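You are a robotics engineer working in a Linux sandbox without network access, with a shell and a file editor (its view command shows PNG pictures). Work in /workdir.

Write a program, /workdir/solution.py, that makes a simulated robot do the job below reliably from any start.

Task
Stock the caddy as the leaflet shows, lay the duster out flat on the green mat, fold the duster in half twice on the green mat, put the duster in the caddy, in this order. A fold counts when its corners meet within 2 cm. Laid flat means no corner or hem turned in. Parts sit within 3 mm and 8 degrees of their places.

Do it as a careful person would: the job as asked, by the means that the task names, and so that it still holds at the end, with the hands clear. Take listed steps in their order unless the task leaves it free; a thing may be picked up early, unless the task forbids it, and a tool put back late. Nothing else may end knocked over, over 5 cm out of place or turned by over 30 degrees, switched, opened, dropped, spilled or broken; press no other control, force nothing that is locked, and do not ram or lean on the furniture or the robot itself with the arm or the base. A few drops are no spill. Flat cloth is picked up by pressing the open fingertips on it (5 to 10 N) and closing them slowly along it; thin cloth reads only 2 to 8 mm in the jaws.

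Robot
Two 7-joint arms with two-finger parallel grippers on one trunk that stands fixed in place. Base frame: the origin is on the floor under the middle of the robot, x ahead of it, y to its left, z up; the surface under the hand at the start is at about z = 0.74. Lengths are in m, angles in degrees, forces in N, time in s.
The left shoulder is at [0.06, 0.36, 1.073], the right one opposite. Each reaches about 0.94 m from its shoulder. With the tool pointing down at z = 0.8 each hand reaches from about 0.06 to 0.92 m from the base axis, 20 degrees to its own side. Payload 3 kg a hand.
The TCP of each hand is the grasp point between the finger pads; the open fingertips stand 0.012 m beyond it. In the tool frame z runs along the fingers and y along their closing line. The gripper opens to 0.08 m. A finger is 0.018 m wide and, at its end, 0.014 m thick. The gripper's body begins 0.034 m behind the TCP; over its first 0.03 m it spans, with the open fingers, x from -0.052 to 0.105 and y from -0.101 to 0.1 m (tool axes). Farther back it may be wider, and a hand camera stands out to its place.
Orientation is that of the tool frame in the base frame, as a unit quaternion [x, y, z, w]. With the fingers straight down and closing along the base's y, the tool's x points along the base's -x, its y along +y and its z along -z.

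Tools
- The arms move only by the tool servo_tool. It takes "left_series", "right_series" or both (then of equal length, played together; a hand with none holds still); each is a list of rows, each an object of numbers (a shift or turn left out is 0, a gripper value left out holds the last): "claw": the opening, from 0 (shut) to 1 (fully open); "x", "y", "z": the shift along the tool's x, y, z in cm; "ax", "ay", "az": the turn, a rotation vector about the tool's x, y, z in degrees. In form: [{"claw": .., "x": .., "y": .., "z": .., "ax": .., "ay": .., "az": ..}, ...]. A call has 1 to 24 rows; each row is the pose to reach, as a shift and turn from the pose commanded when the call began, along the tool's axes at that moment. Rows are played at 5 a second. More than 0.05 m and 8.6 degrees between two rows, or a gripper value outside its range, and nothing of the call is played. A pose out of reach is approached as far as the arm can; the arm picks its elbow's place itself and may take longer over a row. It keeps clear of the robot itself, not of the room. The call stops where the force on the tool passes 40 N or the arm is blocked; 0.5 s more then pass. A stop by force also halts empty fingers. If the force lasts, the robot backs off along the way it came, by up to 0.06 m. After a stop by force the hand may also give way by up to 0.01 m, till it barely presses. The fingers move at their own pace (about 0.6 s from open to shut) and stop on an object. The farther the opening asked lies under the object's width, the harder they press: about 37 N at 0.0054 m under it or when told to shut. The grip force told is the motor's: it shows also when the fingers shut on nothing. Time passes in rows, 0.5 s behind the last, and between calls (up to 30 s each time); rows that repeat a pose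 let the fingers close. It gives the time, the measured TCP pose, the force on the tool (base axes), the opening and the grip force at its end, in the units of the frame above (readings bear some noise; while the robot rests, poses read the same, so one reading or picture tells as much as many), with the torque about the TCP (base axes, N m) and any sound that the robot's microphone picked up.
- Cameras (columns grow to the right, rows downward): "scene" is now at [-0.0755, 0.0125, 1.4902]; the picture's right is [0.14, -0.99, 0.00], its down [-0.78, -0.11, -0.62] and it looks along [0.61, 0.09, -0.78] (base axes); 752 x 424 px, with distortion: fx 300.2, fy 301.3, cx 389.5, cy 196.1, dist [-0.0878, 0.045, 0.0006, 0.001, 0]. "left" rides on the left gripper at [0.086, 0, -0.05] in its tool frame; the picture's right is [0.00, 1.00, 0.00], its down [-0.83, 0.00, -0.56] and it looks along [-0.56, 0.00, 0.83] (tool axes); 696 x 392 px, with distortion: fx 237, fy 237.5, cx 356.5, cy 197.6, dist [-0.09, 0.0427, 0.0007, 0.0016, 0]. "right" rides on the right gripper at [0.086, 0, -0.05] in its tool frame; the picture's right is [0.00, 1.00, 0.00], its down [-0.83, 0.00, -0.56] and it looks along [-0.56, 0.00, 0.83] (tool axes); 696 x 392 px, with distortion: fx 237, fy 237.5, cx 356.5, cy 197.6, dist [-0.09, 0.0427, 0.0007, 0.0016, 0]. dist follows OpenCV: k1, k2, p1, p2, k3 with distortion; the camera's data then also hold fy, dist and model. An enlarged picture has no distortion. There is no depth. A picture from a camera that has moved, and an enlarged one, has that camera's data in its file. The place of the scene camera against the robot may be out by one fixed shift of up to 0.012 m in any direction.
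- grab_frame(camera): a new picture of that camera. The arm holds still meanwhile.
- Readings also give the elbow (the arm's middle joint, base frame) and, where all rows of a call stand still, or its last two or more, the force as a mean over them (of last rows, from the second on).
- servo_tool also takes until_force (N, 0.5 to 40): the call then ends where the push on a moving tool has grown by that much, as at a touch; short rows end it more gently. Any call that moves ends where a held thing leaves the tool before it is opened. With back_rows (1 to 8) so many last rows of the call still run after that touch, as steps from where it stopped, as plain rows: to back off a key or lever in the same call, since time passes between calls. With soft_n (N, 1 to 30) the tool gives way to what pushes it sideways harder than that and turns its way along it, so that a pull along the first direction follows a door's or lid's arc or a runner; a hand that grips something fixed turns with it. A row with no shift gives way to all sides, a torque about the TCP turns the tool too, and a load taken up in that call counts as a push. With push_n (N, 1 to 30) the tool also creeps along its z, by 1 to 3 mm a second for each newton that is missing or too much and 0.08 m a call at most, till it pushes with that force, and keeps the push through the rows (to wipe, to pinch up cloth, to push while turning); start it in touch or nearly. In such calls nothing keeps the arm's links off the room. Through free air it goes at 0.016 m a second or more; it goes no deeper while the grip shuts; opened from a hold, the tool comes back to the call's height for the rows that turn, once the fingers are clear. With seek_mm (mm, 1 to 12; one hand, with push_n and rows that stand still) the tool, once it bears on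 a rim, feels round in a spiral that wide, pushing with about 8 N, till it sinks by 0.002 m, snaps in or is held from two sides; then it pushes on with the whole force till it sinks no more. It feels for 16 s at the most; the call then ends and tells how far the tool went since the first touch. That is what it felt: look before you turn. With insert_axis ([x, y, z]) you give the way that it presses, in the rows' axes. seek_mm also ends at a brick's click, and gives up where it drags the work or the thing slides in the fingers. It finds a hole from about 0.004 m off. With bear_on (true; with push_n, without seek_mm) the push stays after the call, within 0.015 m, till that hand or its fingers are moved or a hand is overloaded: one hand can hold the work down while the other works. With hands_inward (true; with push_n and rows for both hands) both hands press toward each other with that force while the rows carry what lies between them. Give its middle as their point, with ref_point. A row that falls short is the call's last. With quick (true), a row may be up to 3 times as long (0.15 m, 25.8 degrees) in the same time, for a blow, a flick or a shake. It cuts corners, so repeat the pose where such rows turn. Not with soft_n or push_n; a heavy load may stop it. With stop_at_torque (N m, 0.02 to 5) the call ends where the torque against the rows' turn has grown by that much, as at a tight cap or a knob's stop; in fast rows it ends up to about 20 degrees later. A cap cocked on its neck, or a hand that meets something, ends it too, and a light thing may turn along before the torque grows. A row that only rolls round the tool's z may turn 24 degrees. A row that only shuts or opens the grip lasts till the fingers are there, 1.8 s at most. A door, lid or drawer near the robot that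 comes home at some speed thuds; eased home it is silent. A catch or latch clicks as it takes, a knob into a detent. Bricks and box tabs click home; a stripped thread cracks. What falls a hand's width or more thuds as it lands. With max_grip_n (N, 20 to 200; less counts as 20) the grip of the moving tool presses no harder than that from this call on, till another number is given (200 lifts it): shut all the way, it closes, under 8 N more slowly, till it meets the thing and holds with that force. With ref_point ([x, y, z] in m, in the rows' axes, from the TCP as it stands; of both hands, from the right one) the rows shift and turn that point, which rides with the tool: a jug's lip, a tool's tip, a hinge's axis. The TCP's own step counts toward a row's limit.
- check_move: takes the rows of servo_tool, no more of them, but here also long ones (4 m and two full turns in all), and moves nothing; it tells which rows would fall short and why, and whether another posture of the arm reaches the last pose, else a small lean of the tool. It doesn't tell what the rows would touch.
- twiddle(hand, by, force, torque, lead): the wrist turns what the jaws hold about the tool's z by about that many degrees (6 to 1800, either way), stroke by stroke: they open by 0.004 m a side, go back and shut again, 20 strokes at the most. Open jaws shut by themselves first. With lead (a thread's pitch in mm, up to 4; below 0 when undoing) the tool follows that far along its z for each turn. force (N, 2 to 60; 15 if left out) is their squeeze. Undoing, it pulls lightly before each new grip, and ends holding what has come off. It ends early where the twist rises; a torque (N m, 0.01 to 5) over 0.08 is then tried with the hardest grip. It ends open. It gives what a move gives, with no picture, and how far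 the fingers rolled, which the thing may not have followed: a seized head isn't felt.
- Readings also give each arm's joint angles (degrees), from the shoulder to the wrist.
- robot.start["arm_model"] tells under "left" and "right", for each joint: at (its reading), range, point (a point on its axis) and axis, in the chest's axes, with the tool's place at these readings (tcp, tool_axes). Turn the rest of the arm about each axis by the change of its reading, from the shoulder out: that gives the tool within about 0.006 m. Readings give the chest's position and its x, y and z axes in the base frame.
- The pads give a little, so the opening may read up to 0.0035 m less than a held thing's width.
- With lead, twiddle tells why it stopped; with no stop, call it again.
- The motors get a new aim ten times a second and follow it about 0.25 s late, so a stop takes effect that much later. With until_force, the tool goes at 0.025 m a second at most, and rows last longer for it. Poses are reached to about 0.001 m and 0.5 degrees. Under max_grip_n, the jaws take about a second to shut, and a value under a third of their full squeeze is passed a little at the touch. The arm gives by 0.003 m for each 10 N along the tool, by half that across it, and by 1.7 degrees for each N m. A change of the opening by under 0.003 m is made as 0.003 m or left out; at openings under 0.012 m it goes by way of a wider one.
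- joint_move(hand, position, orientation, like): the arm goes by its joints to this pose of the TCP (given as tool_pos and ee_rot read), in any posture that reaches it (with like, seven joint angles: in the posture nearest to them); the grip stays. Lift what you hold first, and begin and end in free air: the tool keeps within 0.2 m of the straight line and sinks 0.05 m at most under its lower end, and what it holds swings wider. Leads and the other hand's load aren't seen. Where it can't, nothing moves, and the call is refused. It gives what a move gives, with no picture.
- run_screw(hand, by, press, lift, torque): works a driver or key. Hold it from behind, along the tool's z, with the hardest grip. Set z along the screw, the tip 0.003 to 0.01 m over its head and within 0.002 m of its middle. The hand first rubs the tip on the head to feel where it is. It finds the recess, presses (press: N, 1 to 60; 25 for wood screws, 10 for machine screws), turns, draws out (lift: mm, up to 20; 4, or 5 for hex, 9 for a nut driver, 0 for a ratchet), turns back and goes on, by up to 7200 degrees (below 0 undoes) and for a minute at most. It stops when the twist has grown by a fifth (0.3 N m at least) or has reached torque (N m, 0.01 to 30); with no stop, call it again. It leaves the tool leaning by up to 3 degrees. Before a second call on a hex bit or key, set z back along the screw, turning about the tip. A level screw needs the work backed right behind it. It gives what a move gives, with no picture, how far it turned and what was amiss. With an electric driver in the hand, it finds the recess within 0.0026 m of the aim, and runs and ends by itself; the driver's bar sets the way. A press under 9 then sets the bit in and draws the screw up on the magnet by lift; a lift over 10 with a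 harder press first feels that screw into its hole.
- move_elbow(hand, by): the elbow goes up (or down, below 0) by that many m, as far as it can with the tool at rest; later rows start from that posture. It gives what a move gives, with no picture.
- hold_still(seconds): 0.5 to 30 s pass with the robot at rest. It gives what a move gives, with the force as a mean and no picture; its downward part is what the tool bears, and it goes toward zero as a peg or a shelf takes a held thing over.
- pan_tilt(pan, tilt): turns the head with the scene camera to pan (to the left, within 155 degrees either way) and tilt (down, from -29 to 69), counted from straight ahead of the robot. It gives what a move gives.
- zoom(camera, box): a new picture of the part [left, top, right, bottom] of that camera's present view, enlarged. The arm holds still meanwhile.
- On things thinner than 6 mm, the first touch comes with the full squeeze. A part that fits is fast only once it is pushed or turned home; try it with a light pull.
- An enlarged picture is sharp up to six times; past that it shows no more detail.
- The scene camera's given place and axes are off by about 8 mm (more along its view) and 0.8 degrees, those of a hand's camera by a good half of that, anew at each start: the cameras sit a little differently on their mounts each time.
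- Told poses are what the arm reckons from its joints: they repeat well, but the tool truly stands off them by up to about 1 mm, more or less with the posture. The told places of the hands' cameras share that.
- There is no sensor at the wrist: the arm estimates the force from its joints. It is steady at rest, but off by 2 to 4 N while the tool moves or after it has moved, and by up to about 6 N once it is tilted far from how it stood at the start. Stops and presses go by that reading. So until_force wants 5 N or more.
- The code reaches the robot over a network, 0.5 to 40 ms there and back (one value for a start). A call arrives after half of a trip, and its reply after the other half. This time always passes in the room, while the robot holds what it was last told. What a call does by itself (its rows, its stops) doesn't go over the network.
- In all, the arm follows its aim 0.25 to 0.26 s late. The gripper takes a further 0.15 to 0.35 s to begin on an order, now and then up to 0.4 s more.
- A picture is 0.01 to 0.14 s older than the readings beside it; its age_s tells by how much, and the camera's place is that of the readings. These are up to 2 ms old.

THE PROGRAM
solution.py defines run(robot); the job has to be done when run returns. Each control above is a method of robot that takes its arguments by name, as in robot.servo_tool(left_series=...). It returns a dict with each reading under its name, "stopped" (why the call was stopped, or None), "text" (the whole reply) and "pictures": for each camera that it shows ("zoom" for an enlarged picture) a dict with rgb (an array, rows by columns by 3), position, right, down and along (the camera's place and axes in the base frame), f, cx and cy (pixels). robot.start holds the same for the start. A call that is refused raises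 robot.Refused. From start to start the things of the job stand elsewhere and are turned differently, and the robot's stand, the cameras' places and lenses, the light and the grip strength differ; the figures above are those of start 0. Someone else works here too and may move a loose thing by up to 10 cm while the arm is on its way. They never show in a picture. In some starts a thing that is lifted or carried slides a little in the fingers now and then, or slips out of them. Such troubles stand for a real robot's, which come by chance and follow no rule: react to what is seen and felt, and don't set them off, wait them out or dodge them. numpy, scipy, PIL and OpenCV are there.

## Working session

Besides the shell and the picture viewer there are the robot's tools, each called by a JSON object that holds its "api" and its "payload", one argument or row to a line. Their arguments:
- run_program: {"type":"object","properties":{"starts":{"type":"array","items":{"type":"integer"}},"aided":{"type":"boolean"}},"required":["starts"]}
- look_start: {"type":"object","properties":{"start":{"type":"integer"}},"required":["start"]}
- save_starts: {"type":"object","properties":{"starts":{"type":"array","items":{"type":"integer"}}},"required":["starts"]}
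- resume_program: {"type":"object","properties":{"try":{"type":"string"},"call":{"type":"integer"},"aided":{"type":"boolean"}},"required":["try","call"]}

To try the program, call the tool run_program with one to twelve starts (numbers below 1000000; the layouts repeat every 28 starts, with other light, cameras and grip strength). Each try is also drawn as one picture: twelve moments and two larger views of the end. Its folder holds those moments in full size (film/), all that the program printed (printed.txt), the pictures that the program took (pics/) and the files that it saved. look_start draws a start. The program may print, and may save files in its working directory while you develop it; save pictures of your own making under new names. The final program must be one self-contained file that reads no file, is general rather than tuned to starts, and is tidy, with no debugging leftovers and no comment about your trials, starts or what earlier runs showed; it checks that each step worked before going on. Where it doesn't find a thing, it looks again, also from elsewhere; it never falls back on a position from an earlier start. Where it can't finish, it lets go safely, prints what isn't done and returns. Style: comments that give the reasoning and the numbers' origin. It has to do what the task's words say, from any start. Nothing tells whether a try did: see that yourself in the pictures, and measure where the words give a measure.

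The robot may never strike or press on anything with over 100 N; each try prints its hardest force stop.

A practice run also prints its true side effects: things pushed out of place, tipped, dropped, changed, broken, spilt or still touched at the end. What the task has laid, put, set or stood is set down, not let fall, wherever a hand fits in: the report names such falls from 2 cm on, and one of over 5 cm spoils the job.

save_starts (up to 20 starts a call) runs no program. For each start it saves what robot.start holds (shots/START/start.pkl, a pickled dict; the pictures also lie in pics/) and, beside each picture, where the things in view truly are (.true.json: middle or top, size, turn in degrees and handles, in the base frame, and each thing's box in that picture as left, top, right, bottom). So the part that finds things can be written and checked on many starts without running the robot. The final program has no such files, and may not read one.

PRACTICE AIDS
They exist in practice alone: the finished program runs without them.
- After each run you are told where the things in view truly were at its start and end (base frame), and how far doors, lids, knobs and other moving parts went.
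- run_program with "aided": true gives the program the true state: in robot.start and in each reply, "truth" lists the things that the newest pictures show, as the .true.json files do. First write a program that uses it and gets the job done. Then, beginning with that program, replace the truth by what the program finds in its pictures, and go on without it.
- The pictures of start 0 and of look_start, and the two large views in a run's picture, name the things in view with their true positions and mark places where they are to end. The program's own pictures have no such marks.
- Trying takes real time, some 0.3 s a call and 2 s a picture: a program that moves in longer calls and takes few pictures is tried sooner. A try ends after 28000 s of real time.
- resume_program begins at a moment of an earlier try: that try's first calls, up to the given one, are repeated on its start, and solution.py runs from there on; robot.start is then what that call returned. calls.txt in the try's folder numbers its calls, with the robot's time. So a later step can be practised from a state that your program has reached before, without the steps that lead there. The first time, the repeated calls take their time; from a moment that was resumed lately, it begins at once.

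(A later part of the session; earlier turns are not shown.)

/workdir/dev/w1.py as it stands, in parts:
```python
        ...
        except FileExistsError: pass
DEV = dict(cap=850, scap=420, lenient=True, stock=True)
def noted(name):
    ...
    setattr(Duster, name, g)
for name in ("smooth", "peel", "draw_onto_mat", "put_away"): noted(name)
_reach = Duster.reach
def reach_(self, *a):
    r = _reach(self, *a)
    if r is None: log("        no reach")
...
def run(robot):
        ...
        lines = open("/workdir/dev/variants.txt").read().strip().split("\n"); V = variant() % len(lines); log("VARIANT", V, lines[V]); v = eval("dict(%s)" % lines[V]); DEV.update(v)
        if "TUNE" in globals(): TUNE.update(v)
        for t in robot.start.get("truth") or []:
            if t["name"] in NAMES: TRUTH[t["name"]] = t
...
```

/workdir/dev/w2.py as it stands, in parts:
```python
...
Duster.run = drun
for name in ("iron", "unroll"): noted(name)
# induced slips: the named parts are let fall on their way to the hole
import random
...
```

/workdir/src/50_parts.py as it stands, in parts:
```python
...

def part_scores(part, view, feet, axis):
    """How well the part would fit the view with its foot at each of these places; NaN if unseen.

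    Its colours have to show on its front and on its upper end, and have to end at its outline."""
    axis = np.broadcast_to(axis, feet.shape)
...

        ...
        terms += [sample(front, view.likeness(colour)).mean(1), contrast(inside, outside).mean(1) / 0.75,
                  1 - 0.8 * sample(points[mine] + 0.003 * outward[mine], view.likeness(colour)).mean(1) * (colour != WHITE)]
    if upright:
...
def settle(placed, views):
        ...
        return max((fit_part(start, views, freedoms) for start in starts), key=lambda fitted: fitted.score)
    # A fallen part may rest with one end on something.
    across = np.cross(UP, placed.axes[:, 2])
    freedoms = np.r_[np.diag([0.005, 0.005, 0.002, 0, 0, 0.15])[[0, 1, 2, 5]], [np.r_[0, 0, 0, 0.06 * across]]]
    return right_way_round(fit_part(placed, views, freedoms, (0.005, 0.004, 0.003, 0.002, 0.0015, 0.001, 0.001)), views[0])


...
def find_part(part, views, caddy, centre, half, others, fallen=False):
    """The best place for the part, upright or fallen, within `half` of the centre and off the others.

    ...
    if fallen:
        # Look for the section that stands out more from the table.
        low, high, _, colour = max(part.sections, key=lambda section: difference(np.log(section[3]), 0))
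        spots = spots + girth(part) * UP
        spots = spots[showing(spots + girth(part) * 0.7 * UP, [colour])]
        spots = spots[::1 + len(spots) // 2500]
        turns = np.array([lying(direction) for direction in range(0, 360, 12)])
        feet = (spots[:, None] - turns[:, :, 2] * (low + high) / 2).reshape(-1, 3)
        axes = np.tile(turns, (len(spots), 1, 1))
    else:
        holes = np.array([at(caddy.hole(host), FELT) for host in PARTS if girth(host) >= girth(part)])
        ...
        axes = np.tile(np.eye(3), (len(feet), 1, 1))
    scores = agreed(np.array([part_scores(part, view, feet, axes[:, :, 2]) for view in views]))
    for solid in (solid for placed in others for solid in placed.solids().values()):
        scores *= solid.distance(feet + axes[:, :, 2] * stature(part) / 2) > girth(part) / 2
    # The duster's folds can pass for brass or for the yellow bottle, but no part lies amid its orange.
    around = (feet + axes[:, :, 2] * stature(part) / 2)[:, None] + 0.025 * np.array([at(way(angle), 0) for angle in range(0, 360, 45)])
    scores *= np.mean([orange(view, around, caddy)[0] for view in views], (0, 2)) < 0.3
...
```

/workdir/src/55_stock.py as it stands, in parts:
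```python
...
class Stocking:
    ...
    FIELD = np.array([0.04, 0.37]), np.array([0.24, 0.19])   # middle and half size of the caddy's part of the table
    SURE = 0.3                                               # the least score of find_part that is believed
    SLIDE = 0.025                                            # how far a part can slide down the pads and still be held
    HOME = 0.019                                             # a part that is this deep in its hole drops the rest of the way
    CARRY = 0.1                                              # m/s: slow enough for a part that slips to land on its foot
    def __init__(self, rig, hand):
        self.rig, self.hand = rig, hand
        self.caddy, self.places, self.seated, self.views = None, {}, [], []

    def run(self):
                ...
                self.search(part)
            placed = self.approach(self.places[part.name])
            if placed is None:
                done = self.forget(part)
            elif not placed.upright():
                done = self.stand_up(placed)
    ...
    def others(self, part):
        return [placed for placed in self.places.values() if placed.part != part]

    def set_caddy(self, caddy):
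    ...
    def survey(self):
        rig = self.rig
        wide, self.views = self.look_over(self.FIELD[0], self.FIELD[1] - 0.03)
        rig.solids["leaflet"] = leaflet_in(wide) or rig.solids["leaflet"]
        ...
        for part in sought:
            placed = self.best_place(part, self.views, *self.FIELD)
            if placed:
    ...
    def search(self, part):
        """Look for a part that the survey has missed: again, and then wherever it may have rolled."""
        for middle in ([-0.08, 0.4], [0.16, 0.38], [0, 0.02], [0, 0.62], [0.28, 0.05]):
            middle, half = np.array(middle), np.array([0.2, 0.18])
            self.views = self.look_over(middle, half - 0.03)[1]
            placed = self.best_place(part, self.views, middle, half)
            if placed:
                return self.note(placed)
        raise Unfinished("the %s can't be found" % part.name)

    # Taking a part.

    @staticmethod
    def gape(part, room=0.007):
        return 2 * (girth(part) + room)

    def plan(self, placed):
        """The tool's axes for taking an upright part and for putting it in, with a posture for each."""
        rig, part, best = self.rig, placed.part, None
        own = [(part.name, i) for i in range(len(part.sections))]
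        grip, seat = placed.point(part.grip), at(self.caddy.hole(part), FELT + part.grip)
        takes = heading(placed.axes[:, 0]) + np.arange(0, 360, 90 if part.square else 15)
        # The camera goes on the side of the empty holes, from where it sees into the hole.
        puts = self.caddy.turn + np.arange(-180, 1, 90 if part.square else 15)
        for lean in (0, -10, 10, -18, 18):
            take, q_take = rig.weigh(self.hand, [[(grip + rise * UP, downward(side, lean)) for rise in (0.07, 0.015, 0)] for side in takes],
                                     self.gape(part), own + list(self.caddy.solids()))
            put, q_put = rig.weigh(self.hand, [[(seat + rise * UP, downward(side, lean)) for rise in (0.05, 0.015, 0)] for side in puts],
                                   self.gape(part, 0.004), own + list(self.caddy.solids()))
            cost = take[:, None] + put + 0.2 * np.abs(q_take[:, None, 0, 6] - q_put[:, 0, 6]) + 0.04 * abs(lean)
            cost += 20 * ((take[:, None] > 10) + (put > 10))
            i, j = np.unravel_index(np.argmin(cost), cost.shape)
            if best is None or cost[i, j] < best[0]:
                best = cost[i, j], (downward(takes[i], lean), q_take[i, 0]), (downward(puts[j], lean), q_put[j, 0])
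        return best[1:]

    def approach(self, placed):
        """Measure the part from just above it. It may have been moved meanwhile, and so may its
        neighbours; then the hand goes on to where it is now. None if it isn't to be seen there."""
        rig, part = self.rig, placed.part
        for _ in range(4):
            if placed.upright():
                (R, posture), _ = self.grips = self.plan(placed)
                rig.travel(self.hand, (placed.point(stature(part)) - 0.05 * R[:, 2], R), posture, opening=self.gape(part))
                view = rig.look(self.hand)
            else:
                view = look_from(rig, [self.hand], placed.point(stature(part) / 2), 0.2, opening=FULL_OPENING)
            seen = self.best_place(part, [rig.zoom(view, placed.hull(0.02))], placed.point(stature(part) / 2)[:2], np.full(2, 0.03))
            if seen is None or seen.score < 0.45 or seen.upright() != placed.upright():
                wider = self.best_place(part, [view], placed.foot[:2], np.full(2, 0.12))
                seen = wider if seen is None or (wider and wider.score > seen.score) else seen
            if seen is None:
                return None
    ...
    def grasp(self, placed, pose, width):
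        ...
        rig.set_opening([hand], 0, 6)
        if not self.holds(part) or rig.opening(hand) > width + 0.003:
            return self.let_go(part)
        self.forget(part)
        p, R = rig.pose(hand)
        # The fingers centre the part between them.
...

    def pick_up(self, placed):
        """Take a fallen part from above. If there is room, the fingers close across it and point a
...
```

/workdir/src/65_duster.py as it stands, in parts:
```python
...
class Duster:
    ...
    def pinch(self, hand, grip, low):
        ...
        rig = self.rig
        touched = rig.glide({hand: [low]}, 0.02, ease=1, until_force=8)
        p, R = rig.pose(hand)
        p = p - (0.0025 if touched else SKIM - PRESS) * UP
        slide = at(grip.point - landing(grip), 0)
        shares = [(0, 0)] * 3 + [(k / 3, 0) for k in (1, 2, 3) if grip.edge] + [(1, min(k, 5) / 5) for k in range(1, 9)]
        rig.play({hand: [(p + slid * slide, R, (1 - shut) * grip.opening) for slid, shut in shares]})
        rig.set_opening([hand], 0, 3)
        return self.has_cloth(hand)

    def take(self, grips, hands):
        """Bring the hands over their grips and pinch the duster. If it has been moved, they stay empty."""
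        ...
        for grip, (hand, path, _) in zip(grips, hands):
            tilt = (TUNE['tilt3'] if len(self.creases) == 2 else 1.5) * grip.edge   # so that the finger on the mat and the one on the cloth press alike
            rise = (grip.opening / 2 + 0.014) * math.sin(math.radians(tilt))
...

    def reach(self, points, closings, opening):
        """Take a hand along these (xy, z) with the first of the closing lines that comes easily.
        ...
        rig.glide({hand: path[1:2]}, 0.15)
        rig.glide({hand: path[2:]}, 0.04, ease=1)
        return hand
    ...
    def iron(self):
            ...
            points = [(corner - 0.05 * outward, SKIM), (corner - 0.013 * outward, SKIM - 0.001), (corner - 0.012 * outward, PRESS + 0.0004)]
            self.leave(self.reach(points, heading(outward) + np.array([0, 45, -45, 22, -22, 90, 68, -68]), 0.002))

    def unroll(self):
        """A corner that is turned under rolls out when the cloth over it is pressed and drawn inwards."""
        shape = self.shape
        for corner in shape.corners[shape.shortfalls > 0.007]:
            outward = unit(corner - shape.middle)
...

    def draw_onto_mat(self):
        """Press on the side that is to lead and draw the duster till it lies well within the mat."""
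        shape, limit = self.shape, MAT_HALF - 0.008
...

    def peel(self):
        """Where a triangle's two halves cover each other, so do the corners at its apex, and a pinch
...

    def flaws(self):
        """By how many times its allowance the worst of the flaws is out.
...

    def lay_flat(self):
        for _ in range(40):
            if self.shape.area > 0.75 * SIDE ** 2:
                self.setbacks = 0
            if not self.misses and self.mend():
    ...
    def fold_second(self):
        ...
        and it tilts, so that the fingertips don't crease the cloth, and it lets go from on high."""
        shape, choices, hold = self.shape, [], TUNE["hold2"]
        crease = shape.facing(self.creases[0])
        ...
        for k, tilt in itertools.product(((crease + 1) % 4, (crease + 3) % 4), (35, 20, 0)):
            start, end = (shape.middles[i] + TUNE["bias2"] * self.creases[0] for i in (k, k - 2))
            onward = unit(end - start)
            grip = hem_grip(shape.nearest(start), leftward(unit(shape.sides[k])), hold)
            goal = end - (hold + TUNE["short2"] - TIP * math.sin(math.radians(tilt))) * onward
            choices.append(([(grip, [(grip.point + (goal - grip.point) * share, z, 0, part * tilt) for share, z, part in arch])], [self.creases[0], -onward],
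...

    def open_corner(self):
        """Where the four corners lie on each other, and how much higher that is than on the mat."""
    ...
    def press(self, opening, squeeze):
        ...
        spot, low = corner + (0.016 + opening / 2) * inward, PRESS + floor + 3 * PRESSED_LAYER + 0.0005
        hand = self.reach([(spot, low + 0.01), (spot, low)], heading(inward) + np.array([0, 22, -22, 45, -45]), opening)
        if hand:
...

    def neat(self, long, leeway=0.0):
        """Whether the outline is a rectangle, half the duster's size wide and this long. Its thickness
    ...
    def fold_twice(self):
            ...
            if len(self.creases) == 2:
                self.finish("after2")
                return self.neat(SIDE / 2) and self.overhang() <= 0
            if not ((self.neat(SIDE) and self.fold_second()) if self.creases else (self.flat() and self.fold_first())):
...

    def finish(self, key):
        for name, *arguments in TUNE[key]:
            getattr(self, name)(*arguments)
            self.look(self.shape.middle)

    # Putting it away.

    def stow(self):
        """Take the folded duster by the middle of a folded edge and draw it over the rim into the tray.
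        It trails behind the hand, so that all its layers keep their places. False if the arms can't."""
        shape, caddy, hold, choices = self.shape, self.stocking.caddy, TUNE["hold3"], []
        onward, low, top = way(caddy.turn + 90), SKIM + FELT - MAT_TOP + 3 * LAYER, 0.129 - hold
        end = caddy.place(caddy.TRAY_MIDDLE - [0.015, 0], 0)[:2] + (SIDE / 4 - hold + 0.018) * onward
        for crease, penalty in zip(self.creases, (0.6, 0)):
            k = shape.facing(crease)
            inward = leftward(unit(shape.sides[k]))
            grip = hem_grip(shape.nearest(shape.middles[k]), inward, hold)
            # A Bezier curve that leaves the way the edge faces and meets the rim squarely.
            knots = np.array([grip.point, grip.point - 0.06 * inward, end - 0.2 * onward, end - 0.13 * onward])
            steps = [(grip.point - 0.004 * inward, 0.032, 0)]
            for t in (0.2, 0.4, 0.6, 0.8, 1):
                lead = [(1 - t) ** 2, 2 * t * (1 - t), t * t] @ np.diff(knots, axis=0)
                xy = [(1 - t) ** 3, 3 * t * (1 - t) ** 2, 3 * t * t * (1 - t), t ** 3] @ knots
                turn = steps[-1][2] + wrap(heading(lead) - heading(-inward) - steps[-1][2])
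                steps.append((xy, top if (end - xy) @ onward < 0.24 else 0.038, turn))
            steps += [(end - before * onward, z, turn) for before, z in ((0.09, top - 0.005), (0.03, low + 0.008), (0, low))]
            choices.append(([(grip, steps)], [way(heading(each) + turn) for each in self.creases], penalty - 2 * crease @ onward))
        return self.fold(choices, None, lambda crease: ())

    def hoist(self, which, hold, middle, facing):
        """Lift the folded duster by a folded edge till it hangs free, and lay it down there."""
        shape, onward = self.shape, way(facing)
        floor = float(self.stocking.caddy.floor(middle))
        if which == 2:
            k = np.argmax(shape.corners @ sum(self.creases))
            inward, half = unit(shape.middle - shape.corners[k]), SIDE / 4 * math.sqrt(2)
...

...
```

View /workdir/view/m.png

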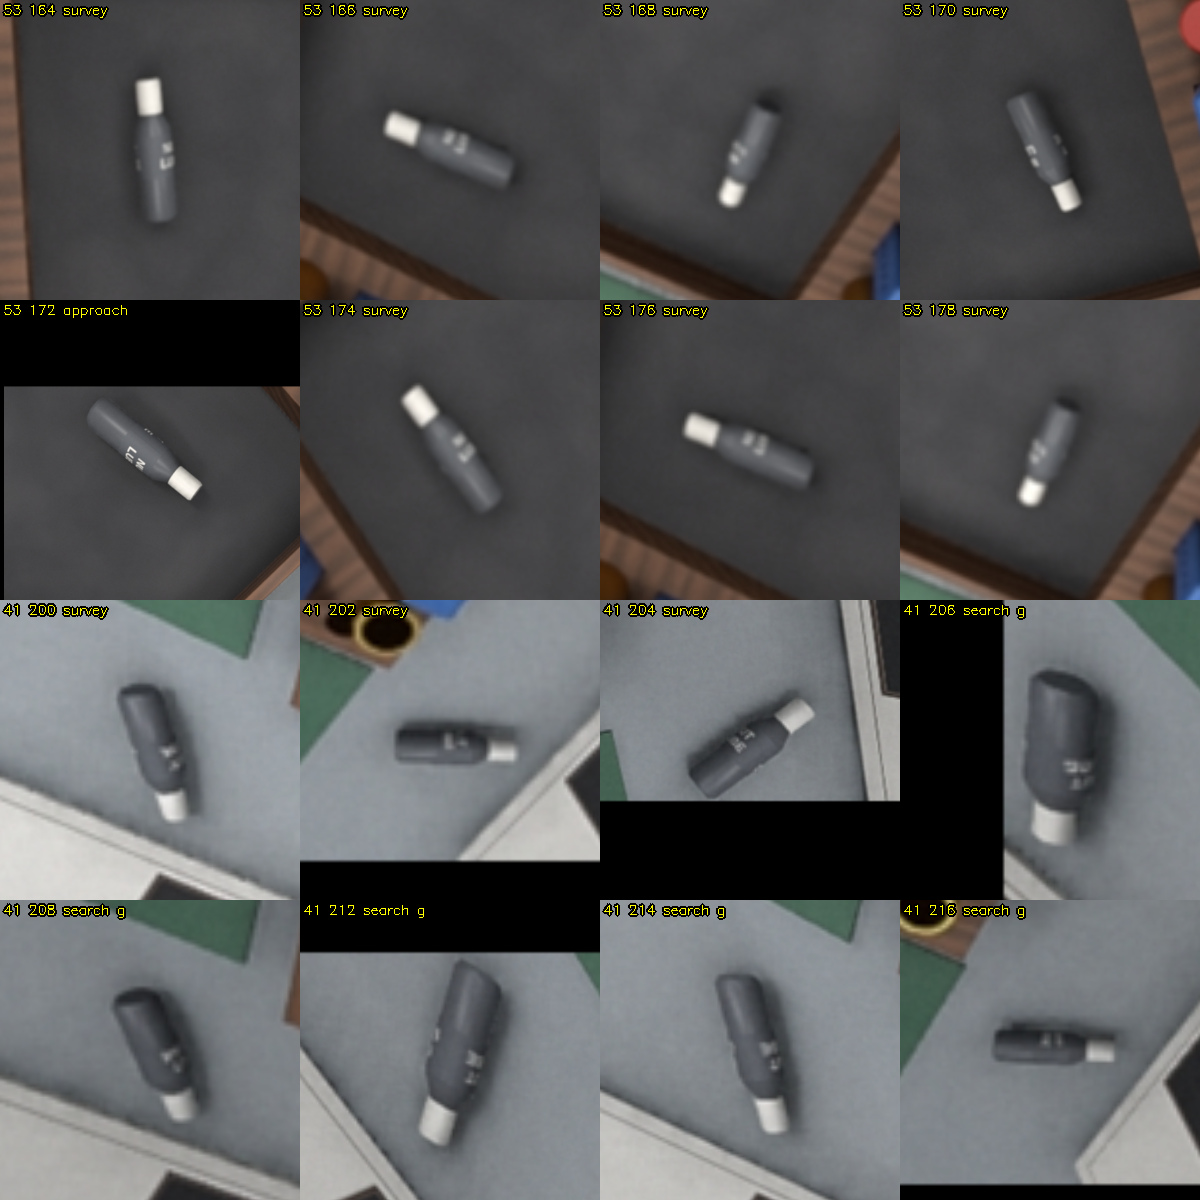

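```bash
cd /workdir; cp -r src src_bak_081; python3 - <<'E'
import re
def sub(path, a, b):
    s = open(path).read(); assert s.count(a) == 1, (path, a, s.count(a)); open(path, 'w').write(s.replace(a, b))
P = 'src/50_parts.py'
sub(P, '''def part_scores(part, view, feet, axis):
    """How well the part would fit the view with its foot at each of these places; NaN if unseen.

    Its colours have to show on its front and on its upper end, and have to end at its outline."""''',
'''def stands_out(colour, on_felt):
    """White is much like the table, and the dark colours are much like the felt in the tray."""
    return np.where(on_felt, colour not in (BLACK, GRAPHITE), colour != WHITE)


def part_scores(part, view, feet, axis, on_felt):
    """How well the part would fit the view with its foot at each of these places; NaN if unseen.

    Its colours have to show on its front and on its upper end, and have to end at its outline."""''')
sub(P, "view.likeness(colour)).mean(1) * (colour != WHITE)]", "view.likeness(colour)).mean(1) * stands_out(colour, on_felt)]")
sub(P, '''        # Look for the section that stands out more from the table.
        low, high, _, colour = max(part.sections, key=lambda section: difference(np.log(section[3]), 0))
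        spots = spots + girth(part) * UP
        spots = spots[showing(spots + girth(part) * 0.7 * UP, [colour])]
        spots = spots[::1 + len(spots) // 2500]
        turns = np.array([lying(direction) for direction in range(0, 360, 12)])
        feet = (spots[:, None] - turns[:, :, 2] * (low + high) / 2).reshape(-1, 3)
        axes = np.tile(turns, (len(spots), 1, 1))
''', '''        turns, feet = np.array([lying(direction) for direction in range(0, 360, 12)]), []
        for low, high, half, colour in part.sections:
            middles = spots[showing(spots + (girth(part) + 0.7 * half) * UP, [colour]) & stands_out(colour, caddy.in_tray(spots))]
            feet.append(middles[::1 + len(middles) // 1500, None] + girth(part) * UP - turns[:, :, 2] * (low + high) / 2)
        feet = np.concatenate(feet).reshape(-1, 3)
        axes = np.tile(turns, (len(feet) // len(turns), 1, 1))
''')
sub(P, '''    scores = agreed(np.array([part_scores(part, view, feet, axes[:, :, 2]) for view in views]))
    for solid in (solid for placed in others for solid in placed.solids().values()):
        scores *= solid.distance(feet + axes[:, :, 2] * stature(part) / 2) > girth(part) / 2
''', '''    if not len(feet):
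        return Placed(part, at(centre, 0))
    middles = feet + axes[:, :, 2] * stature(part) / 2
    scores = agreed(np.array([part_scores(part, view, feet, axes[:, :, 2], caddy.in_tray(middles)) for view in views]))
    for solid in others:
        scores *= solid.distance(middles) > girth(part) / 2
''')
sub(P, "around = (feet + axes[:, :, 2] * stature(part) / 2)[:, None] + 0.025", "around = middles[:, None] + 0.025")
sub(P, "within `half` of the centre and off the others.", "within `half` of the centre and off the other solids.")
sub(P, '''    # A fallen part may rest with one end on something.
    across = np.cross(UP, placed.axes[:, 2])
    freedoms = np.r_[np.diag([0.005, 0.005, 0.002, 0, 0, 0.15])[[0, 1, 2, 5]], [np.r_[0, 0, 0, 0.06 * across]]]
    return right_way_round(fit_part(placed, views, freedoms, (0.005, 0.004, 0.003, 0.002, 0.0015, 0.001, 0.001)), views[0])
''', '''    # A fallen part lies level, unless it fits far better with one end resting on something.
    level, reaches = np.diag([0.005, 0.005, 0, 0, 0, 0.15])[[0, 1, 5]], (0.005, 0.004, 0.003, 0.002, 0.0015, 0.001, 0.001)
    free = np.r_[level, [[0, 0, 0.002, 0, 0, 0], np.r_[0, 0, 0, 0.06 * np.cross(UP, placed.axes[:, 2])]]]
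    flat, propped = (fit_part(placed, views, freedoms, reaches) for freedoms in (level, free))
    return right_way_round(propped if propped.score > flat.score + 0.25 else flat, views[0])
''')
P = 'src/55_stock.py'
sub(P, '''        return [placed for placed in self.places.values() if placed.part != part]
''', '''        """The solids in which the part can't be."""
        places = [placed for placed in self.places.values() if placed.part != part] + [dud for dud in self.duds if dud.part == part]
        return [solid for placed in places for solid in placed.solids().values()]
''')
sub(P, '''        self.caddy, self.places, self.seated, self.views = None, {}, [], []
''', '''        self.caddy, self.places, self.seated = None, {}, []
        self.held = None    # the part in the hand, in the tool's frame
        self.grips = None   # the tool's axes and the posture for taking that part, and for putting it in
        self.duds = []      # what has looked faintly like a part and has turned out to be none
        self.failed = []    # the tool's poses at which a fallen part couldn't be gripped
''')
sub(P, "wide, self.views = self.look_over(self.FIELD[0]", "wide, enlarged = self.look_over(self.FIELD[0]")
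sub(P, "placed = self.best_place(part, self.views, *self.FIELD)", "placed = self.best_place(part, enlarged, *self.FIELD)")
sub(P, '''        for middle in ([-0.08, 0.4], [0.16, 0.38], [0, 0.02], [0, 0.62], [0.28, 0.05]):
            middle, half = np.array(middle), np.array([0.2, 0.18])
            self.views = self.look_over(middle, half - 0.03)[1]
            placed = self.best_place(part, self.views, middle, half)
            if placed:
                return self.note(placed)
        raise Unfinished("the %s can't be found" % part.name)
''', '''        found, half = [], np.array([0.2, 0.18])
        for middle in np.array([[0, 0.02], [-0.08, 0.4], [0.16, 0.38], [0.28, 0.05], [0, 0.62]]):
            found += filter(None, [self.best_place(part, self.look_over(middle, half - 0.03)[1], middle, half)])
            if found and found[-1].score > self.PLAIN:
                break
        if not found:
            raise Unfinished("the %s can't be found" % part.name)
        self.note(max(found, key=lambda placed: placed.score))
''')
sub(P, '''    SURE = 0.3                                               # the least score of find_part that is believed
''', '''    SURE, PLAIN = 0.3, 0.45                                  # scores of find_part: the least that is believed, and one beyond doubt
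''')
sub(P, "if seen is None or seen.score < 0.45 or", "if seen is None or seen.score < self.PLAIN or")
sub(P, '''            placed = self.approach(self.places[part.name])
            if placed is None:
                done = self.forget(part)
''', '''            expected = self.places[part.name]
            placed = self.approach(expected)
            if placed is None:
                self.duds += [expected] * (expected.score < self.PLAIN and not expected.upright())
                done = self.forget(part)
''')
sub(P, '''        if not self.holds(part) or rig.opening(hand) > width + 0.003:
            return self.let_go(part)
''', '''        if not self.holds(part) or rig.opening(hand) > width + 0.003:
            self.duds += [placed] * (placed.score < self.PLAIN and not placed.upright())
            return self.let_go(part)
''')
sub(P, "HOME = 0.019 ", "HOME = 0.015 ")
s = open(P).read()
s = s[:s.index('    def pick_up(self, placed):')] + '''    @staticmethod
    def tipping_grips(placed):
        """Grips on a fallen part after which a quarter turn of the hand stands it up: across it, with
        the camera at its top end and the fingers pointing a little towards its foot. The plug, 0.052
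        out and 0.045 back, then comes to be lowest, and has to stay above the foot."""
        heights, side = placed.part.sections[0][1] * np.array([0.8, 0.95, 0.65]), heading(placed.axes[:, 2])
        return [(placed.point(height), downward(side, -lean)) for height, lean in itertools.product(heights, (15, 22, 8))
                if height + way(lean) @ [-0.052, 0.045] > 0.001]

    def pick_up(self, placed):
        """Take a fallen part from above, so that it can be stood up if there is room for that. If not, as
        by a wall, any grip across it or from end to end will do. Returns the grip's kind, or False."""
        rig, part, side = self.rig, placed.part, heading(placed.axes[:, 2])
        options = [(p, R, 2 * girth(part), "tipping", 0) for p, R in self.tipping_grips(placed)]
        for share, lean, off in itertools.product((0.65, 0.45, 0.95, 0.25), (0, -18, 18, 30), (0, 180)):
            options.append((placed.point(share * part.sections[0][1]), downward(side + off, lean), 2 * girth(part), "across", 4))
        if stature(part) < FULL_OPENING - 0.01:
            for aside, lean, off in itertools.product((0, -0.005, 0.005), (0, -15, 15, -28, 28), (-90, 90)):
                options.append((placed.point(stature(part) / 2) + at(aside * way(side + 90), 0), downward(side + off, lean), stature(part), "along", 5))
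        lowest = self.caddy.floor(placed.point(stature(part) / 2)) + 0.0165
        paths = [[(at(p, max(p[2], lowest)) + rise * UP, R) for rise in (0.06, 0.02, 0)] for p, R, *_ in options]
        ignore = [(part.name, i) for i in range(len(part.sections))] + ["left bench"]
        costs, postures = np.zeros(len(options)), np.zeros((len(options), 3, 7))
        for width in {option[2] for option in options}:
            mine = [i for i, option in enumerate(options) if option[2] == width]
            costs[mine], postures[mine] = rig.weigh(self.hand, [paths[i] for i in mine], min(width + 0.014, FULL_OPENING), ignore)
        repeats = [sum(length(path[-1][0] - p) < 0.012 and angle_between(path[-1][1], R) < 20 for p, R in self.failed) for path in paths]
        best = np.argmin(costs + [option[4] for option in options] + 20 * (costs > 9) + 25 * np.array(repeats) + 0.01 * np.arange(len(costs)))
        _, _, width, kind, _ = options[best]
        rig.travel(self.hand, paths[best][0], postures[best, 0], opening=width + 0.014)
        if self.grasp(placed, paths[best][-1], width):
            return kind
        self.failed.append(paths[best][-1])
        return False

    def stand_up(self, placed):
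        """Tip the hand up by a quarter turn, till it points nearly level and the part is upright. A part
        that can't be gripped for that is first laid on the mat, turned so that it can."""
        rig, hand, part, arm = self.rig, self.hand, placed.part, self.rig.arms[self.hand]
        kind = self.pick_up(placed)
        if not kind:
            return False
        paths, R = [], rig.pose(hand)[1]
        for x, y, turn in itertools.product((-0.09, 0, 0.09), (0.08, -0.02), range(0, 360, 20)):
            turns = [spin(turn) @ R @ spin(tip, [0, 1, 0]) for tip in ((0, 30, 60, 90) if kind == "tipping" else (0,))]
            lowest = (self.held.hull() @ turns[-1].T)[:, 2].min()
            paths.append([(np.array([x, y, 0.13]), S) for S in turns] + [(np.array([x, y, MAT_TOP - lowest]), turns[-1])])
        cost, q = rig.weigh(hand, paths, self.gape(part, 0.015))
        cost += 300 * np.maximum(0, 0.015 - (arm.balls(q[:, -1])[:, 8:, 2] - arm.RADII[8:]).min(1))
        if kind != "tipping":
            cost += rig.weigh(hand, [self.tipping_grips(self.held.moved((np.zeros(3), np.eye(3)), path[-1]))[:1] for path in paths])[0]
        best = np.argmin(cost + rig.effort(hand, q[:, 0]))
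        path = paths[best]
        rig.travel(hand, path[0], q[best, 0], speed=self.CARRY)
        if not self.holds(part):
            return self.let_go(part)
        rig.glide({hand: path[:-1] + [(path[-1][0] + 0.02 * UP, path[-1][1])]}, self.CARRY)
        if kind == "tipping":
            return self.set_on_foot(part, at(self.in_hand().foot, MAT_TOP))
        rig.glide({hand: [(path[-1][0] - 0.004 * UP, path[-1][1])]}, 0.012, ease=1, until_force=5)
        self.note(self.in_hand())
        self.let_go(part)
        return True
'''
open(P, 'w').write(s)

P = 'src/65_duster.py'
s = open(P).read()
a, b = s.index('    def stow(self):'), s.index('TUNE = dict(')
s = s[:a] + '''    def stow(self):
        """Lift the folded duster till it hangs free, and lay it down in the tray. False if the arms can't.

        The hand takes the middle of the second crease, or else the corner where the creases meet: all
        four layers are then in the jaws, and hang straight down from them."""
        shape, caddy, hold, choices = self.shape, self.stocking.caddy, 0.034, []
        middle, low = caddy.place(caddy.TRAY_MIDDLE - [0.012, 0], 0)[:2], SKIM + FELT - MAT_TOP + 3 * LAYER
        side, corner = shape.facing(self.creases[1]), shape.corners[np.argmax(shape.corners @ sum(self.creases))]
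        for edge, inward, half, facings, penalty in ((shape.middles[side], leftward(unit(shape.sides[side])), SIDE / 4, (90, -90), 0),
                                                     (corner, unit(shape.middle - corner), SIDE / math.sqrt(8), (135, 45, -135, -45), 3)):
            grip, hang = hem_grip(shape.nearest(edge), inward, hold), 2 * half - hold
            for onward in (way(caddy.turn + facing) for facing in facings):
                turn, top = wrap(heading(onward) - heading(-inward)), hang + TIP + RIM + 0.012
                end, back = middle + (half - hold + 0.022) * onward, grip.point + 0.02 * inward
                over = end - (hang + 0.035) * onward
                steps = [(grip.point - 0.004 * inward, 0.036, 0), (back, hang + 0.01, 0), (back, top, 0), ((back + over) / 2, top, turn / 2), (over, top, turn)]
                steps += [(end - before * onward, z, turn) for before, z in ((hang + 0.008, FELT + hang + 0.004), (0.045, low + 0.025), (0.015, low + 0.003), (0, low))]
                choices.append(([(grip, steps)], [way(heading(crease) + turn) for crease in self.creases], penalty + 0.01 * abs(turn)))
        return self.fold(choices, 6, lambda crease: ())

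    def put_away(self):
        """True once the duster lies in the tray, still folded."""
        for _ in range(5):
            if self.stocking.caddy.in_tray(self.shape.outline, -0.004).all():
                self.pat()
                return self.neat(SIDE / 2, 0.007)
            if not self.neat(SIDE / 2, 0.004):
                return False
            self.stocking.follow_caddy()
            if not self.stow():
                return False
        return False


'''.rstrip('\n') + '\n'
open(P, 'w').write(s)
sub(P, '''                self.finish("after2")
''', '''                self.pat()
''')
sub(P, '''    def finish(self, key):
        for name, *arguments in TUNE[key]:
            getattr(self, name)(*arguments)
            self.look(self.shape.middle)

''', '')
s = open(P).read()
a, b = s.index('    def open_corner(self):'), s.index('    def neat(')
s = s[:a] + '''    def pat(self):
        """The top layer's corner stands up where the four lie on each other. Skimming over it from the
        middle lays it down and draws it straight, and a press takes the spring out of all four."""
        shape, (first, second) = self.shape, self.creases
        corner, floor = shape.corners[np.argmin(shape.corners @ (first + second))], self.stocking.caddy.floor(shape.middle) - MAT_TOP
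        outward, end, high = unit(-0.2 * first - second), corner + 0.012 * first, SKIM + floor + 0.005
        self.leave(self.reach([(end - 0.07 * outward, high), (end, high)], heading(outward) + np.array([90, 60, 120, 30, 150, 15, 165, 0]), 0.004))
        spot, low = corner + 0.022 * unit(first + second), PRESS + floor + 3 * PRESSED_LAYER + 0.0005
        self.leave(self.reach([(spot, low + 0.01), *[(spot, low)] * 2], heading(first + second) + np.array([0, 22, -22, 45, -45]), 0.012, rest=5))
        self.look(shape.middle)

'''.replace('*[(spot, low)] * 2', '(spot, low)') + s[b:]
open(P, 'w').write(s)
sub(P, "def reach(self, points, closings, opening):", "def reach(self, points, closings, opening, rest=0):")
sub(P, "rig.glide({hand: path[2:]}, 0.04, ease=1)", "rig.glide({hand: path[2:]}, 0.04, ease=1, rest=rest)")
sub(P, "tilt = (TUNE['tilt3'] if len(self.creases) == 2 else 1.5) * grip.edge ", "tilt = 1.5 * grip.edge ")
sub(P, 'TUNE["hold2"]', '0.028')
sub(P, '+ TUNE["bias2"] * self.creases[0]', '- 0.02 * self.creases[0]')
sub(P, 'TUNE["short2"]', '0.011')
s = open(P).read()
a, b = s.index('    def flaws(self):'), s.index('    def lay_flat(')
s = s[:a] + '''    def hem_flaws(self):
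        """By how many times its allowance the area or a side falls short.

        With its thickness, the flat duster shows 5 mm larger than it is, and so 4 % in area. A hem that
        is turned in or stands on edge takes 10 mm or more off a side."""
        return max((1.04 - self.shape.area / SIDE ** 2) / 0.037, (SIDE + 0.005 - self.shape.lengths.min()) / 0.012)

    def flaws(self):
        """A corner that only curls up stays within 10 mm of where the hems meet; one that is turned in doesn't."""
        return max(self.hem_flaws(), self.shape.shortfalls.max() / 0.0105)

    def on_mat(self, margin=-0.002):
        """The outline shows 2.5 mm outside the cloth."""
        return (np.abs(self.shape.outline) <= MAT_HALF - margin).all()

    def flat(self):
        return self.flaws() <= 1 and self.on_mat()

    def mend(self):
        """Smooth the duster for as long as that helps, lay its corners down, and draw it onto the mat.
        True if it lies flat there."""
        before = np.inf
        while self.shape.area > 0.84 * SIDE ** 2 and 0.82 < self.flaws() < 0.85 * before:
            before = self.flaws()
            self.smooth()
            self.look(self.shape.middle)
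        if self.hem_flaws() > 1.3 or (np.ptp(self.shape.outline, axis=0) > 2 * MAT_HALF + 0.002).any():
            return False
        self.unroll(0.0105)
        if self.flaws() > 1.15:
            return False
        self.draw_onto_mat()
        self.iron()
        self.unroll(0.007)
        self.draw_onto_mat()
        return self.flat()

''' + s[b:]
open(P, 'w').write(s)
sub(P, "self.neat(SIDE / 2) and self.overhang() <= 0", "self.neat(SIDE / 2) and self.on_mat()")
sub(P, '''            self.leave(self.reach(points, heading(outward) + np.array([0, 45, -45, 22, -22, 90, 68, -68]), 0.002))

    def unroll(self):''', '''            self.leave(self.reach(points, heading(outward) + np.array([0, 45, -45, 22, -22, 90, 68, -68]), 0.002))
        self.look(shape.middle)

    def unroll(self, shortfall):''')
sub(P, "for corner in shape.corners[shape.shortfalls > 0.007]:", "for corner in shape.corners[shape.shortfalls > shortfall]:")
s = open(P).read()
a, b = s.index('\n    def draw_onto_mat('), s.index('    def peel(')
s = s[:a] + '''        if shape.shortfalls.max() > shortfall:
            self.look(shape.middle)

    def draw_onto_mat(self):
        """Press on the side that is to lead and draw the duster till it lies well within the mat."""
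        low, high = self.shape.outline.min(0), self.shape.outline.max(0)
        limit = np.maximum(MAT_HALF - 0.008, (high - low) / 2)
        shift = np.maximum(0, -limit - low) - np.maximum(0, high - limit)
        if not self.on_mat(0.001) and length(shift) > 0.001:
            start = self.shape.middle + 0.1 * unit(shift)
            self.leave(self.reach([(start, SKIM), (start, PRESS), (start + shift, PRESS)], heading(shift) + np.array([90, 65, 115, 40, 140]), 0.07))
            self.look(self.shape.middle)

''' + s[b:]
open(P, 'w').write(s)
sub(P, '''    def lay_flat(self):
        for _ in range(40):
''', '''    def lay_flat(self):
        self.misses = 0
        for _ in range(40):
''')
E
grep -n TUNE src/*.py; grep -h -A0 "pinch\|passed its limit" runs/081_start28/log.txt | tail -5 | cut -c1-260; for f in runs/07[5-9]*/log.txt runs/08*/log.txt; do awk -v f=$f '/^FLAT/{x=1} x&&/take (True|False)/{print f, $0; x=0}' $f; done | cut -c1-150 | grep -c True;  for f in runs/07[5-9]*/log.txt runs/08*/log.txt; do awk -v f=$f '/^FLAT/{x=1} x&&/take (True|False)/{print f, $0; x=0}' $f; done | cut -c1-150 | grep False
```

```text
        pinch left True w 1.8 z 15.3 F [0. 0. 3.] open 33
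--
        pinch right True w 1.8 z 15.5 F [ 0. -0.  4.] open 44
   call 333 servo_tool | stopped in row 1 (right hand): the force on the tool passed its limit at 40 N (the readings are from after the stop); the commanded pose is now the me [('left', [24.0, 112.0, 33.0], [-3.0, 1.0, -0.0])]
        pinch left False w 0.0 z 31.1 F [-1.  2. -0.] open 44
32
runs/075_start2/log.txt  738.5 call 282 take False [('right', [-12.0, -109.0], 'tip', 40.0), ('left', [28.0, 92.0], 'tip', 40.0)]
runs/081_start28/log.txt  830.4 call 338 take False [('right', [-10.0, -90.0], 'tip', 40.0), ('left', [24.0, 112.0], 'tip', 40.0)]
```

```bash
cd /workdir; for f in runs/079*/log.txt runs/08*/log.txt; do grep -B1 -A2 "passed its limit" $f | sed 's/servo_tool | stopped in//; s/the force on the tool passed its limit//; s/(the readings.*now the me[a-z]*//; s/(the readings.*now t[a-z ]*//' | cut -c1-150 | sed "s/^/${f:5:11} /"; done | grep -A1 "call.*row" | grep -v "^--" | head -90
```

```text
079_start11    call 204  row 6 (left hand):  at 40 N  [('left', [29.0, 100.0, 16.0], [2.0, 1.0, 0.0])]
079_start11         pinch left True w 2.0 z 15.6 F [1. 1. 1.] open 44
079_start20    call 128  row 4 (left hand):  at 40 N  [('left', [-90.0, 108.0, 15.0], [-1.0, 1.0, 10.0]), ('right', [84.0, 39.0, 30.0], [-1.0, -1.0, 0.0])]
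079_start20  347.0 call 134 LOOK area 0.493 mid [-48.  11.] sides [330. 189.  94. 190.] short [16.  6.  7.  9.] real 675
079_start20    call 322  row 5 (left hand):  at 40 N  [('left', [25.0, 87.0, 16.0], [-0.0, -2.0, 2.0])]
079_start20         pinch left True w 1.6 z 15.8 F [-0. -2.  1.] open 44
080_start10    call 372  row 3 (left hand):  at 40 N  [('left', [14.0, 116.0, 15.0], [-2.0, 1.0, 11.0])]
080_start10         pinch left True w 1.9 z 15.4 F [-2.  1. 11.] open 44
080_start12    call 327  row 4 (right hand):  at 40 N  [('right', [-24.0, -94.0, 16.0], [-1.0, 0.0, 1.0])]
080_start12         pinch right True w 1.9 z 15.6 F [-3. -0.  0.] open 44
080_start16    call 305  row 3 (right hand):  at 40 N  [('right', [-26.0, -91.0, 16.0], [-1.0, 0.0, 2.0])]
080_start16         pinch right True w 1.9 z 15.7 F [-1.  0.  2.] open 44
080_start17    call 181  row 14 (left hand):  at 40 N  [('left', [-135.0, 72.0, 15.0], [1.0, 0.0, 3.0])]
080_start17         pinch left True w 1.6 z 16.7 F [ 1. -1. -1.] open 31
080_start21    call 312  row 7 (left hand):  at 40 N  [('left', [-65.0, 87.0, 16.0], [-0.0, 2.0, 0.0])]
080_start21         pinch left True w 2.2 z 16.0 F [-3.  3. 13.] open 33
080_start21    call 360  row 11 (left hand):  at 40 N  [('left', [27.0, 108.0, 16.0], [-1.0, 1.0, 1.0])]
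080_start21         pinch left True w 1.8 z 16.3 F [-0.  1.  0.] open 44
081_start28    call 333  row 1 (right hand):  at 40 N  [('left', [24.0, 112.0, 33.0], [-3.0, 1.0, -0.0])]
081_start28         pinch left False w 0.0 z 31.1 F [-1.  2. -0.] open 44
081_start31    call 233  row 8 (left hand):  at 40 N  [('left', [28.0, 90.0, 16.0], [0.0, -0.0, -2.0])]
081_start31         pinch left True w 2.3 z 16.0 F [ 0.  0. -0.] open 44
081_start34    call 144  row 1 (left hand):  at 40 N  [('right', [-76.0, -143.0, 35.0], [-0.0, -1.0, -0.0])]
081_start34         pinch right False w 0.0 z 32.3 F [-2. -0. -0.] open 33
081_start38    call 69  row 7 (left hand):  at 40 N  [('left', [-136.0, 79.0, 16.0], [-1.0, -2.0, 6.0])]
081_start38         pinch left True w 2.2 z 15.8 F [-1.  0.  6.] open 31
081_start38    call 170  row 3 (right hand):  at 40 N  [('right', [-12.0, -91.0, 16.0], [-1.0, -1.0, 1.0])]
081_start38         pinch right True w 2.0 z 15.6 F [-1. -1.  1.] open 44
081_start40    call 210  row 4 (right hand):  at 40 N  [('right', [-25.0, -94.0, 16.0], [-1.0, -0.0, 1.0])]
081_start40         pinch right True w 1.6 z 16.1 F [-1.  0. -0.] open 44
081_start40    call 214  row 3 (left hand):  at 40 N  [('left', [11.0, 109.0, 16.0], [-1.0, 0.0, 1.0])]
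081_start40         pinch left True w 1.6 z 15.7 F [-1.  0.  1.] open 44
081_start49    call 194  row 5 (right hand):  at 40 N  [('right', [-16.0, -99.0, 16.0], [1.0, 1.0, 0.0])]
081_start49         pinch right True w 2.2 z 16.3 F [1. 1. 0.] open 44
081_start53    call 204  row 17 (left hand):  at 41 N  [('left', [2.0, 79.0, 88.0], [-0.0, -4.0, 1.0])]
081_start53  376.8 stand_up soundhole humidifier -> False sed: -e expression #1, char 17: unknown option to 's'
sed: -e expression #1, char 17: unknown option to 's'
sed: -e expression #1, char 17: unknown option to 's'
sed: -e expression #1, char 17: unknown option to 's'
sed: -e expression #1, char 17: unknown option to 's'
sed: -e expression #1, char 17: unknown option to 's'
sed: -e expression #1, char 17: unknown option to 's'
sed: -e expression #1, char 17: unknown option to 's'
sed: -e expression #1, char 17: unknown option to 's'
```

```bash
cd /workdir; python3 - <<'E'
def sub(path, a, b):
    s = open(path).read(); assert s.count(a) == 1, (path, a, s.count(a)); open(path, 'w').write(s.replace(a, b))
P = 'src/65_duster.py'
sub(P, '''        touched = rig.glide({hand: [low]}, 0.02, ease=1, until_force=8)
''', '''        touched = rig.glide({hand: [low]}, 0.02, ease=1, until_force=8)
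        if touched and "passed its limit" in touched:   # the other hand may have set that off
            touched = rig.glide({hand: [low]}, 0.02, ease=1, until_force=8)
''')
sub(P, '''        rig.set_opening([hand], 0, 3)
        return self.has_cloth(hand)
''', '''        rig.set_opening([hand], 0, 3)
        rig.glide({hand: [(rig.pose(hand)[0] + 0.001 * UP, R)]}, ease=1)   # which takes the push off
        return self.has_cloth(hand)
''')
P='dev/w1.py'
s=open(P).read(); a,b=s.index('def finish('),s.index('_neat = ')
s=s[:a]+'''_pat = Duster.pat
def pat(self):
    _pat(self)
    if hasattr(self, "order"): stack(self, "  pat")
Duster.pat = pat
'''+s[b:]
s=s.replace('("smooth", "peel", "draw_onto_mat", "put_away")','("smooth", "peel", "put_away", "iron")').replace('''        if "TUNE" in globals(): TUNE.update(v)\n''','')
s=s.replace('def reach_(self, *a):\n    r = _reach(self, *a)','def reach_(self, *a, **k):\n    r = _reach(self, *a, **k)')
s=s.replace('DEV = dict(cap=850, scap=420, lenient=True, stock=True)','DEV = dict(cap=850, scap=420, lenient=False, stock=True)')
open(P,'w').write(s)
P='dev/w2.py'
s=open(P).read(); a,b=s.index('def put_away('),s.index('_drun = ')
s=s[:a]+s[b:]; s=s.replace('for name in ("iron", "unroll"): noted(name)\n','')
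open(P,'w').write(s)
E
cat > dev/tb2.py <<'E'
exec(open('/workdir/dev/offline.py').read())
import time
for name,idx,mid,half,part in (('081_start53',(164,166,168),[.04,.37],[.24,.19],5),('081_start53',(174,176,178),[.04,.37],[.24,.19],5),('081_start53',(172,),[.027,.277],[.03,.03],5),('081_start41',(206,208,210),[0,.02],[.24,.19],5),('081_start41',(212,214,216),[0.16,.3],[.24,.19],5)):
    D=load(name); V=[mkview(D[i]) for i in idx]; d=D[idx[0]]; p=PARTS[part]
    t=[t for t in d['truth'] if t['name']==p.name][0]; c=(np.array(t['centre'])-d['origin'])@d['axes']
    t0=time.time(); r=find_part(p,V,Caddy([.01,.306],0),np.array(mid),np.array(half),[],True); print(name,idx,'score %.2f'%r.score,((r.point(stature(p)/2)-c)*1000).round(1),r.axes[:,2].round(2),'%.1f s'%(time.time()-t0))
for name in ('081_start53','081_start41','081_start30'):
    D=load(name)
    for i,d in enumerate(D):
        if d['tag'].startswith('approach') and 'dist' not in d['picture']:
            p=[p for p in PARTS if p.name in d['tag']][0]; t=[t for t in d['truth'] if t['name']==p.name]
            if not t or abs(t[0]['tilt']-90)>30: continue
            c=(np.array(t[0]['centre'])-d['origin'])@d['axes']; r=find_part(p,[mkview(d)],Caddy([.01,.306],0),c[:2],np.full(2,.03),[],True)
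            print(name,i,p.name,'score %.2f'%r.score,((r.point(stature(p)/2)-c)*1000).round(1),r.axes[:,2].round(2))
E
./mk.sh; python3 dev/tb2.py
```

```text
UNDEFINED top side
UNDEFINED top x
UNDEFINED top y
built 2233 lines; run
081_start53 (164, 166, 168) score 0.34 [ 22.9 -20.3  -0.5] [-1.  -0.1  0. ] 4.1 s
081_start53 (174, 176, 178) score 0.46 [ 23.5 -21.7  -0.5] [-1.   -0.05  0.  ] 3.7 s
081_start53 (172,) score 0.25 [  2.7 -40.9  -0.5] [-0.1   0.99  0.  ] 0.6 s
081_start41 (206, 208, 210) score 0.45 [ 2.5  3.3 -0.5] [0.91 0.41 0.  ] 1.8 s
081_start41 (212, 214, 216) score 0.59 [ 0.2  4.2 -0.5] [0.94 0.34 0.  ] 3.1 s
081_start53 74 soundhole humidifier score 0.66 [ 0.2 -0.2  0.5] [-1.    0.03 -0.  ]
081_start53 76 soundhole humidifier score 0.66 [-0.8  3.   0.5] [-0.93  0.38 -0.  ]
081_start53 78 soundhole humidifier score 0.73 [-0.  -0.1  3.6] [-0.74  0.67 -0.03]
081_start53 106 soundhole humidifier score 0.53 [0.1 0.6 0.5] [-0.46  0.89  0.  ]
081_start53 152 brass slide score 0.53 [ 0.1  0.1 -0. ] [0.65 0.76 0.  ]
081_start53 172 graphite tube score 0.26 [  2.7 -40.9  -0.5] [-0.1   0.99  0.  ]
081_start53 182 graphite tube score 0.18 [ 2.   0.4 -0.5] [-0.06 -1.    0.  ]
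081_start53 184 graphite tube score 0.25 [  3.2 -41.1  -0.5] [-0.09  1.    0.  ]
081_start53 194 graphite tube score 0.15 [  7.7 -40.6  -0.5] [-0.32  0.95  0.  ]
081_start53 196 graphite tube score 0.23 [  2.5 -40.6  -0.5] [-0.1   0.99  0.  ]
081_start53 206 graphite tube score 0.17 [ 2.2  0.  -0.5] [-0.06 -1.    0.  ]
081_start53 208 graphite tube score 0.20 [  2.9 -41.2  -0.5] [-0.1  1.   0. ]
081_start53 218 graphite tube score 0.17 [  7.1 -40.7  -0.5] [-0.3   0.95  0.  ]
081_start53 220 graphite tube score 0.17 [  7.1 -40.2  -0.5] [-0.3   0.95  0.  ]
081_start53 230 graphite tube score 0.22 [  2.5 -40.8  -0.5] [-0.1  1.   0. ]
081_start53 240 graphite tube score 0.15 [  7.7 -40.7  -0.5] [-0.33  0.94  0.  ]
081_start53 242 graphite tube score 0.27 [  2.7 -40.8  -0.5] [-0.09  1.    0.  ]
081_start53 252 graphite tube score 0.16 [ 2.8  0.8 -0.5] [-0.1 -1.   0. ]
081_start53 254 graphite tube score 0.18 [ -0.5 -40.8  -0.5] [0.05 1.   0.  ]
081_start41 58 fret oil bottle score 0.59 [ 0.3  0.6 -0. ] [-0.39 -0.92  0.  ]
081_start41 68 fret oil bottle score 0.62 [-0.3  1.  -0. ] [-0.39 -0.92  0.  ]
081_start41 78 fret oil bottle score 0.56 [ 0.7  1.4 -0. ] [-0.39 -0.92  0.  ]
081_start41 80 fret oil bottle score 0.54 [ 0.7  1.4 -0. ] [-0.39 -0.92  0.  ]
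081_start41 90 fret oil bottle score 0.62 [-0.6  0.6 -0. ] [-0.39 -0.92  0.  ]
081_start41 100 fret oil bottle score 0.61 [-0.6  0.4 -0. ] [-0.39 -0.92  0.  ]
081_start41 110 fret oil bottle score 0.63 [ 0.5  0.3 -0. ] [-0.39 -0.92  0.  ]
081_start41 120 fret oil bottle score 0.57 [ 0.  1. -0.] [-0.39 -0.92  0.  ]
081_start41 130 fret oil bottle score 0.64 [ 0.3  0.5 -0. ] [-0.39 -0.92  0.  ]
081_start41 132 fret oil bottle score 0.60 [-0.5  1.6 -0. ] [-0.67 -0.74  0.  ]
081_start41 160 soundhole humidifier score 0.54 [-0.3  0.4  4. ] [ 0.16 -0.99  0.04]
081_start41 162 soundhole humidifier score 0.79 [0.9 2.1 0.5] [-0.78 -0.63 -0.  ]
081_start41 164 soundhole humidifier score 0.68 [0.9 2.3 0.5] [-0.78 -0.63 -0.  ]
081_start41 184 brass slide score 0.64 [ 0.6  1.8 -0. ] [0.29 0.96 0.  ]
081_start41 218 graphite tube score 0.00 [-22.  -30.   -0.5] [1. 0. 0.]
081_start41 220 graphite tube score 0.00 [-22.  -30.   -0.5] [1. 0. 0.]
081_start41 222 graphite tube score 0.00 [-22.  -30.   -0.5] [1. 0. 0.]
081_start41 224 graphite tube score 0.00 [-22.  -30.   -0.5] [1. 0. 0.]
081_start30 50 guitar polish bottle score 0.49 [ 1.7 -0.4 -0. ] [-0.7   0.71  0.  ]
081_start30 70 fret oil bottle score 0.80 [ 0.9  0.2 -0. ] [-0.65  0.76  0.  ]
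081_start30 106 brass slide score 0.87 [ 1.5 -0.2 -0. ] [-0.08 -1.    0.  ]
081_start30 108 brass slide score 0.94 [ 1.4  0.8 -0. ] [0.91 0.42 0.  ]
081_start30 110 brass slide score 0.97 [ 1.1  1.2 -0. ] [0.91 0.42 0.  ]
```

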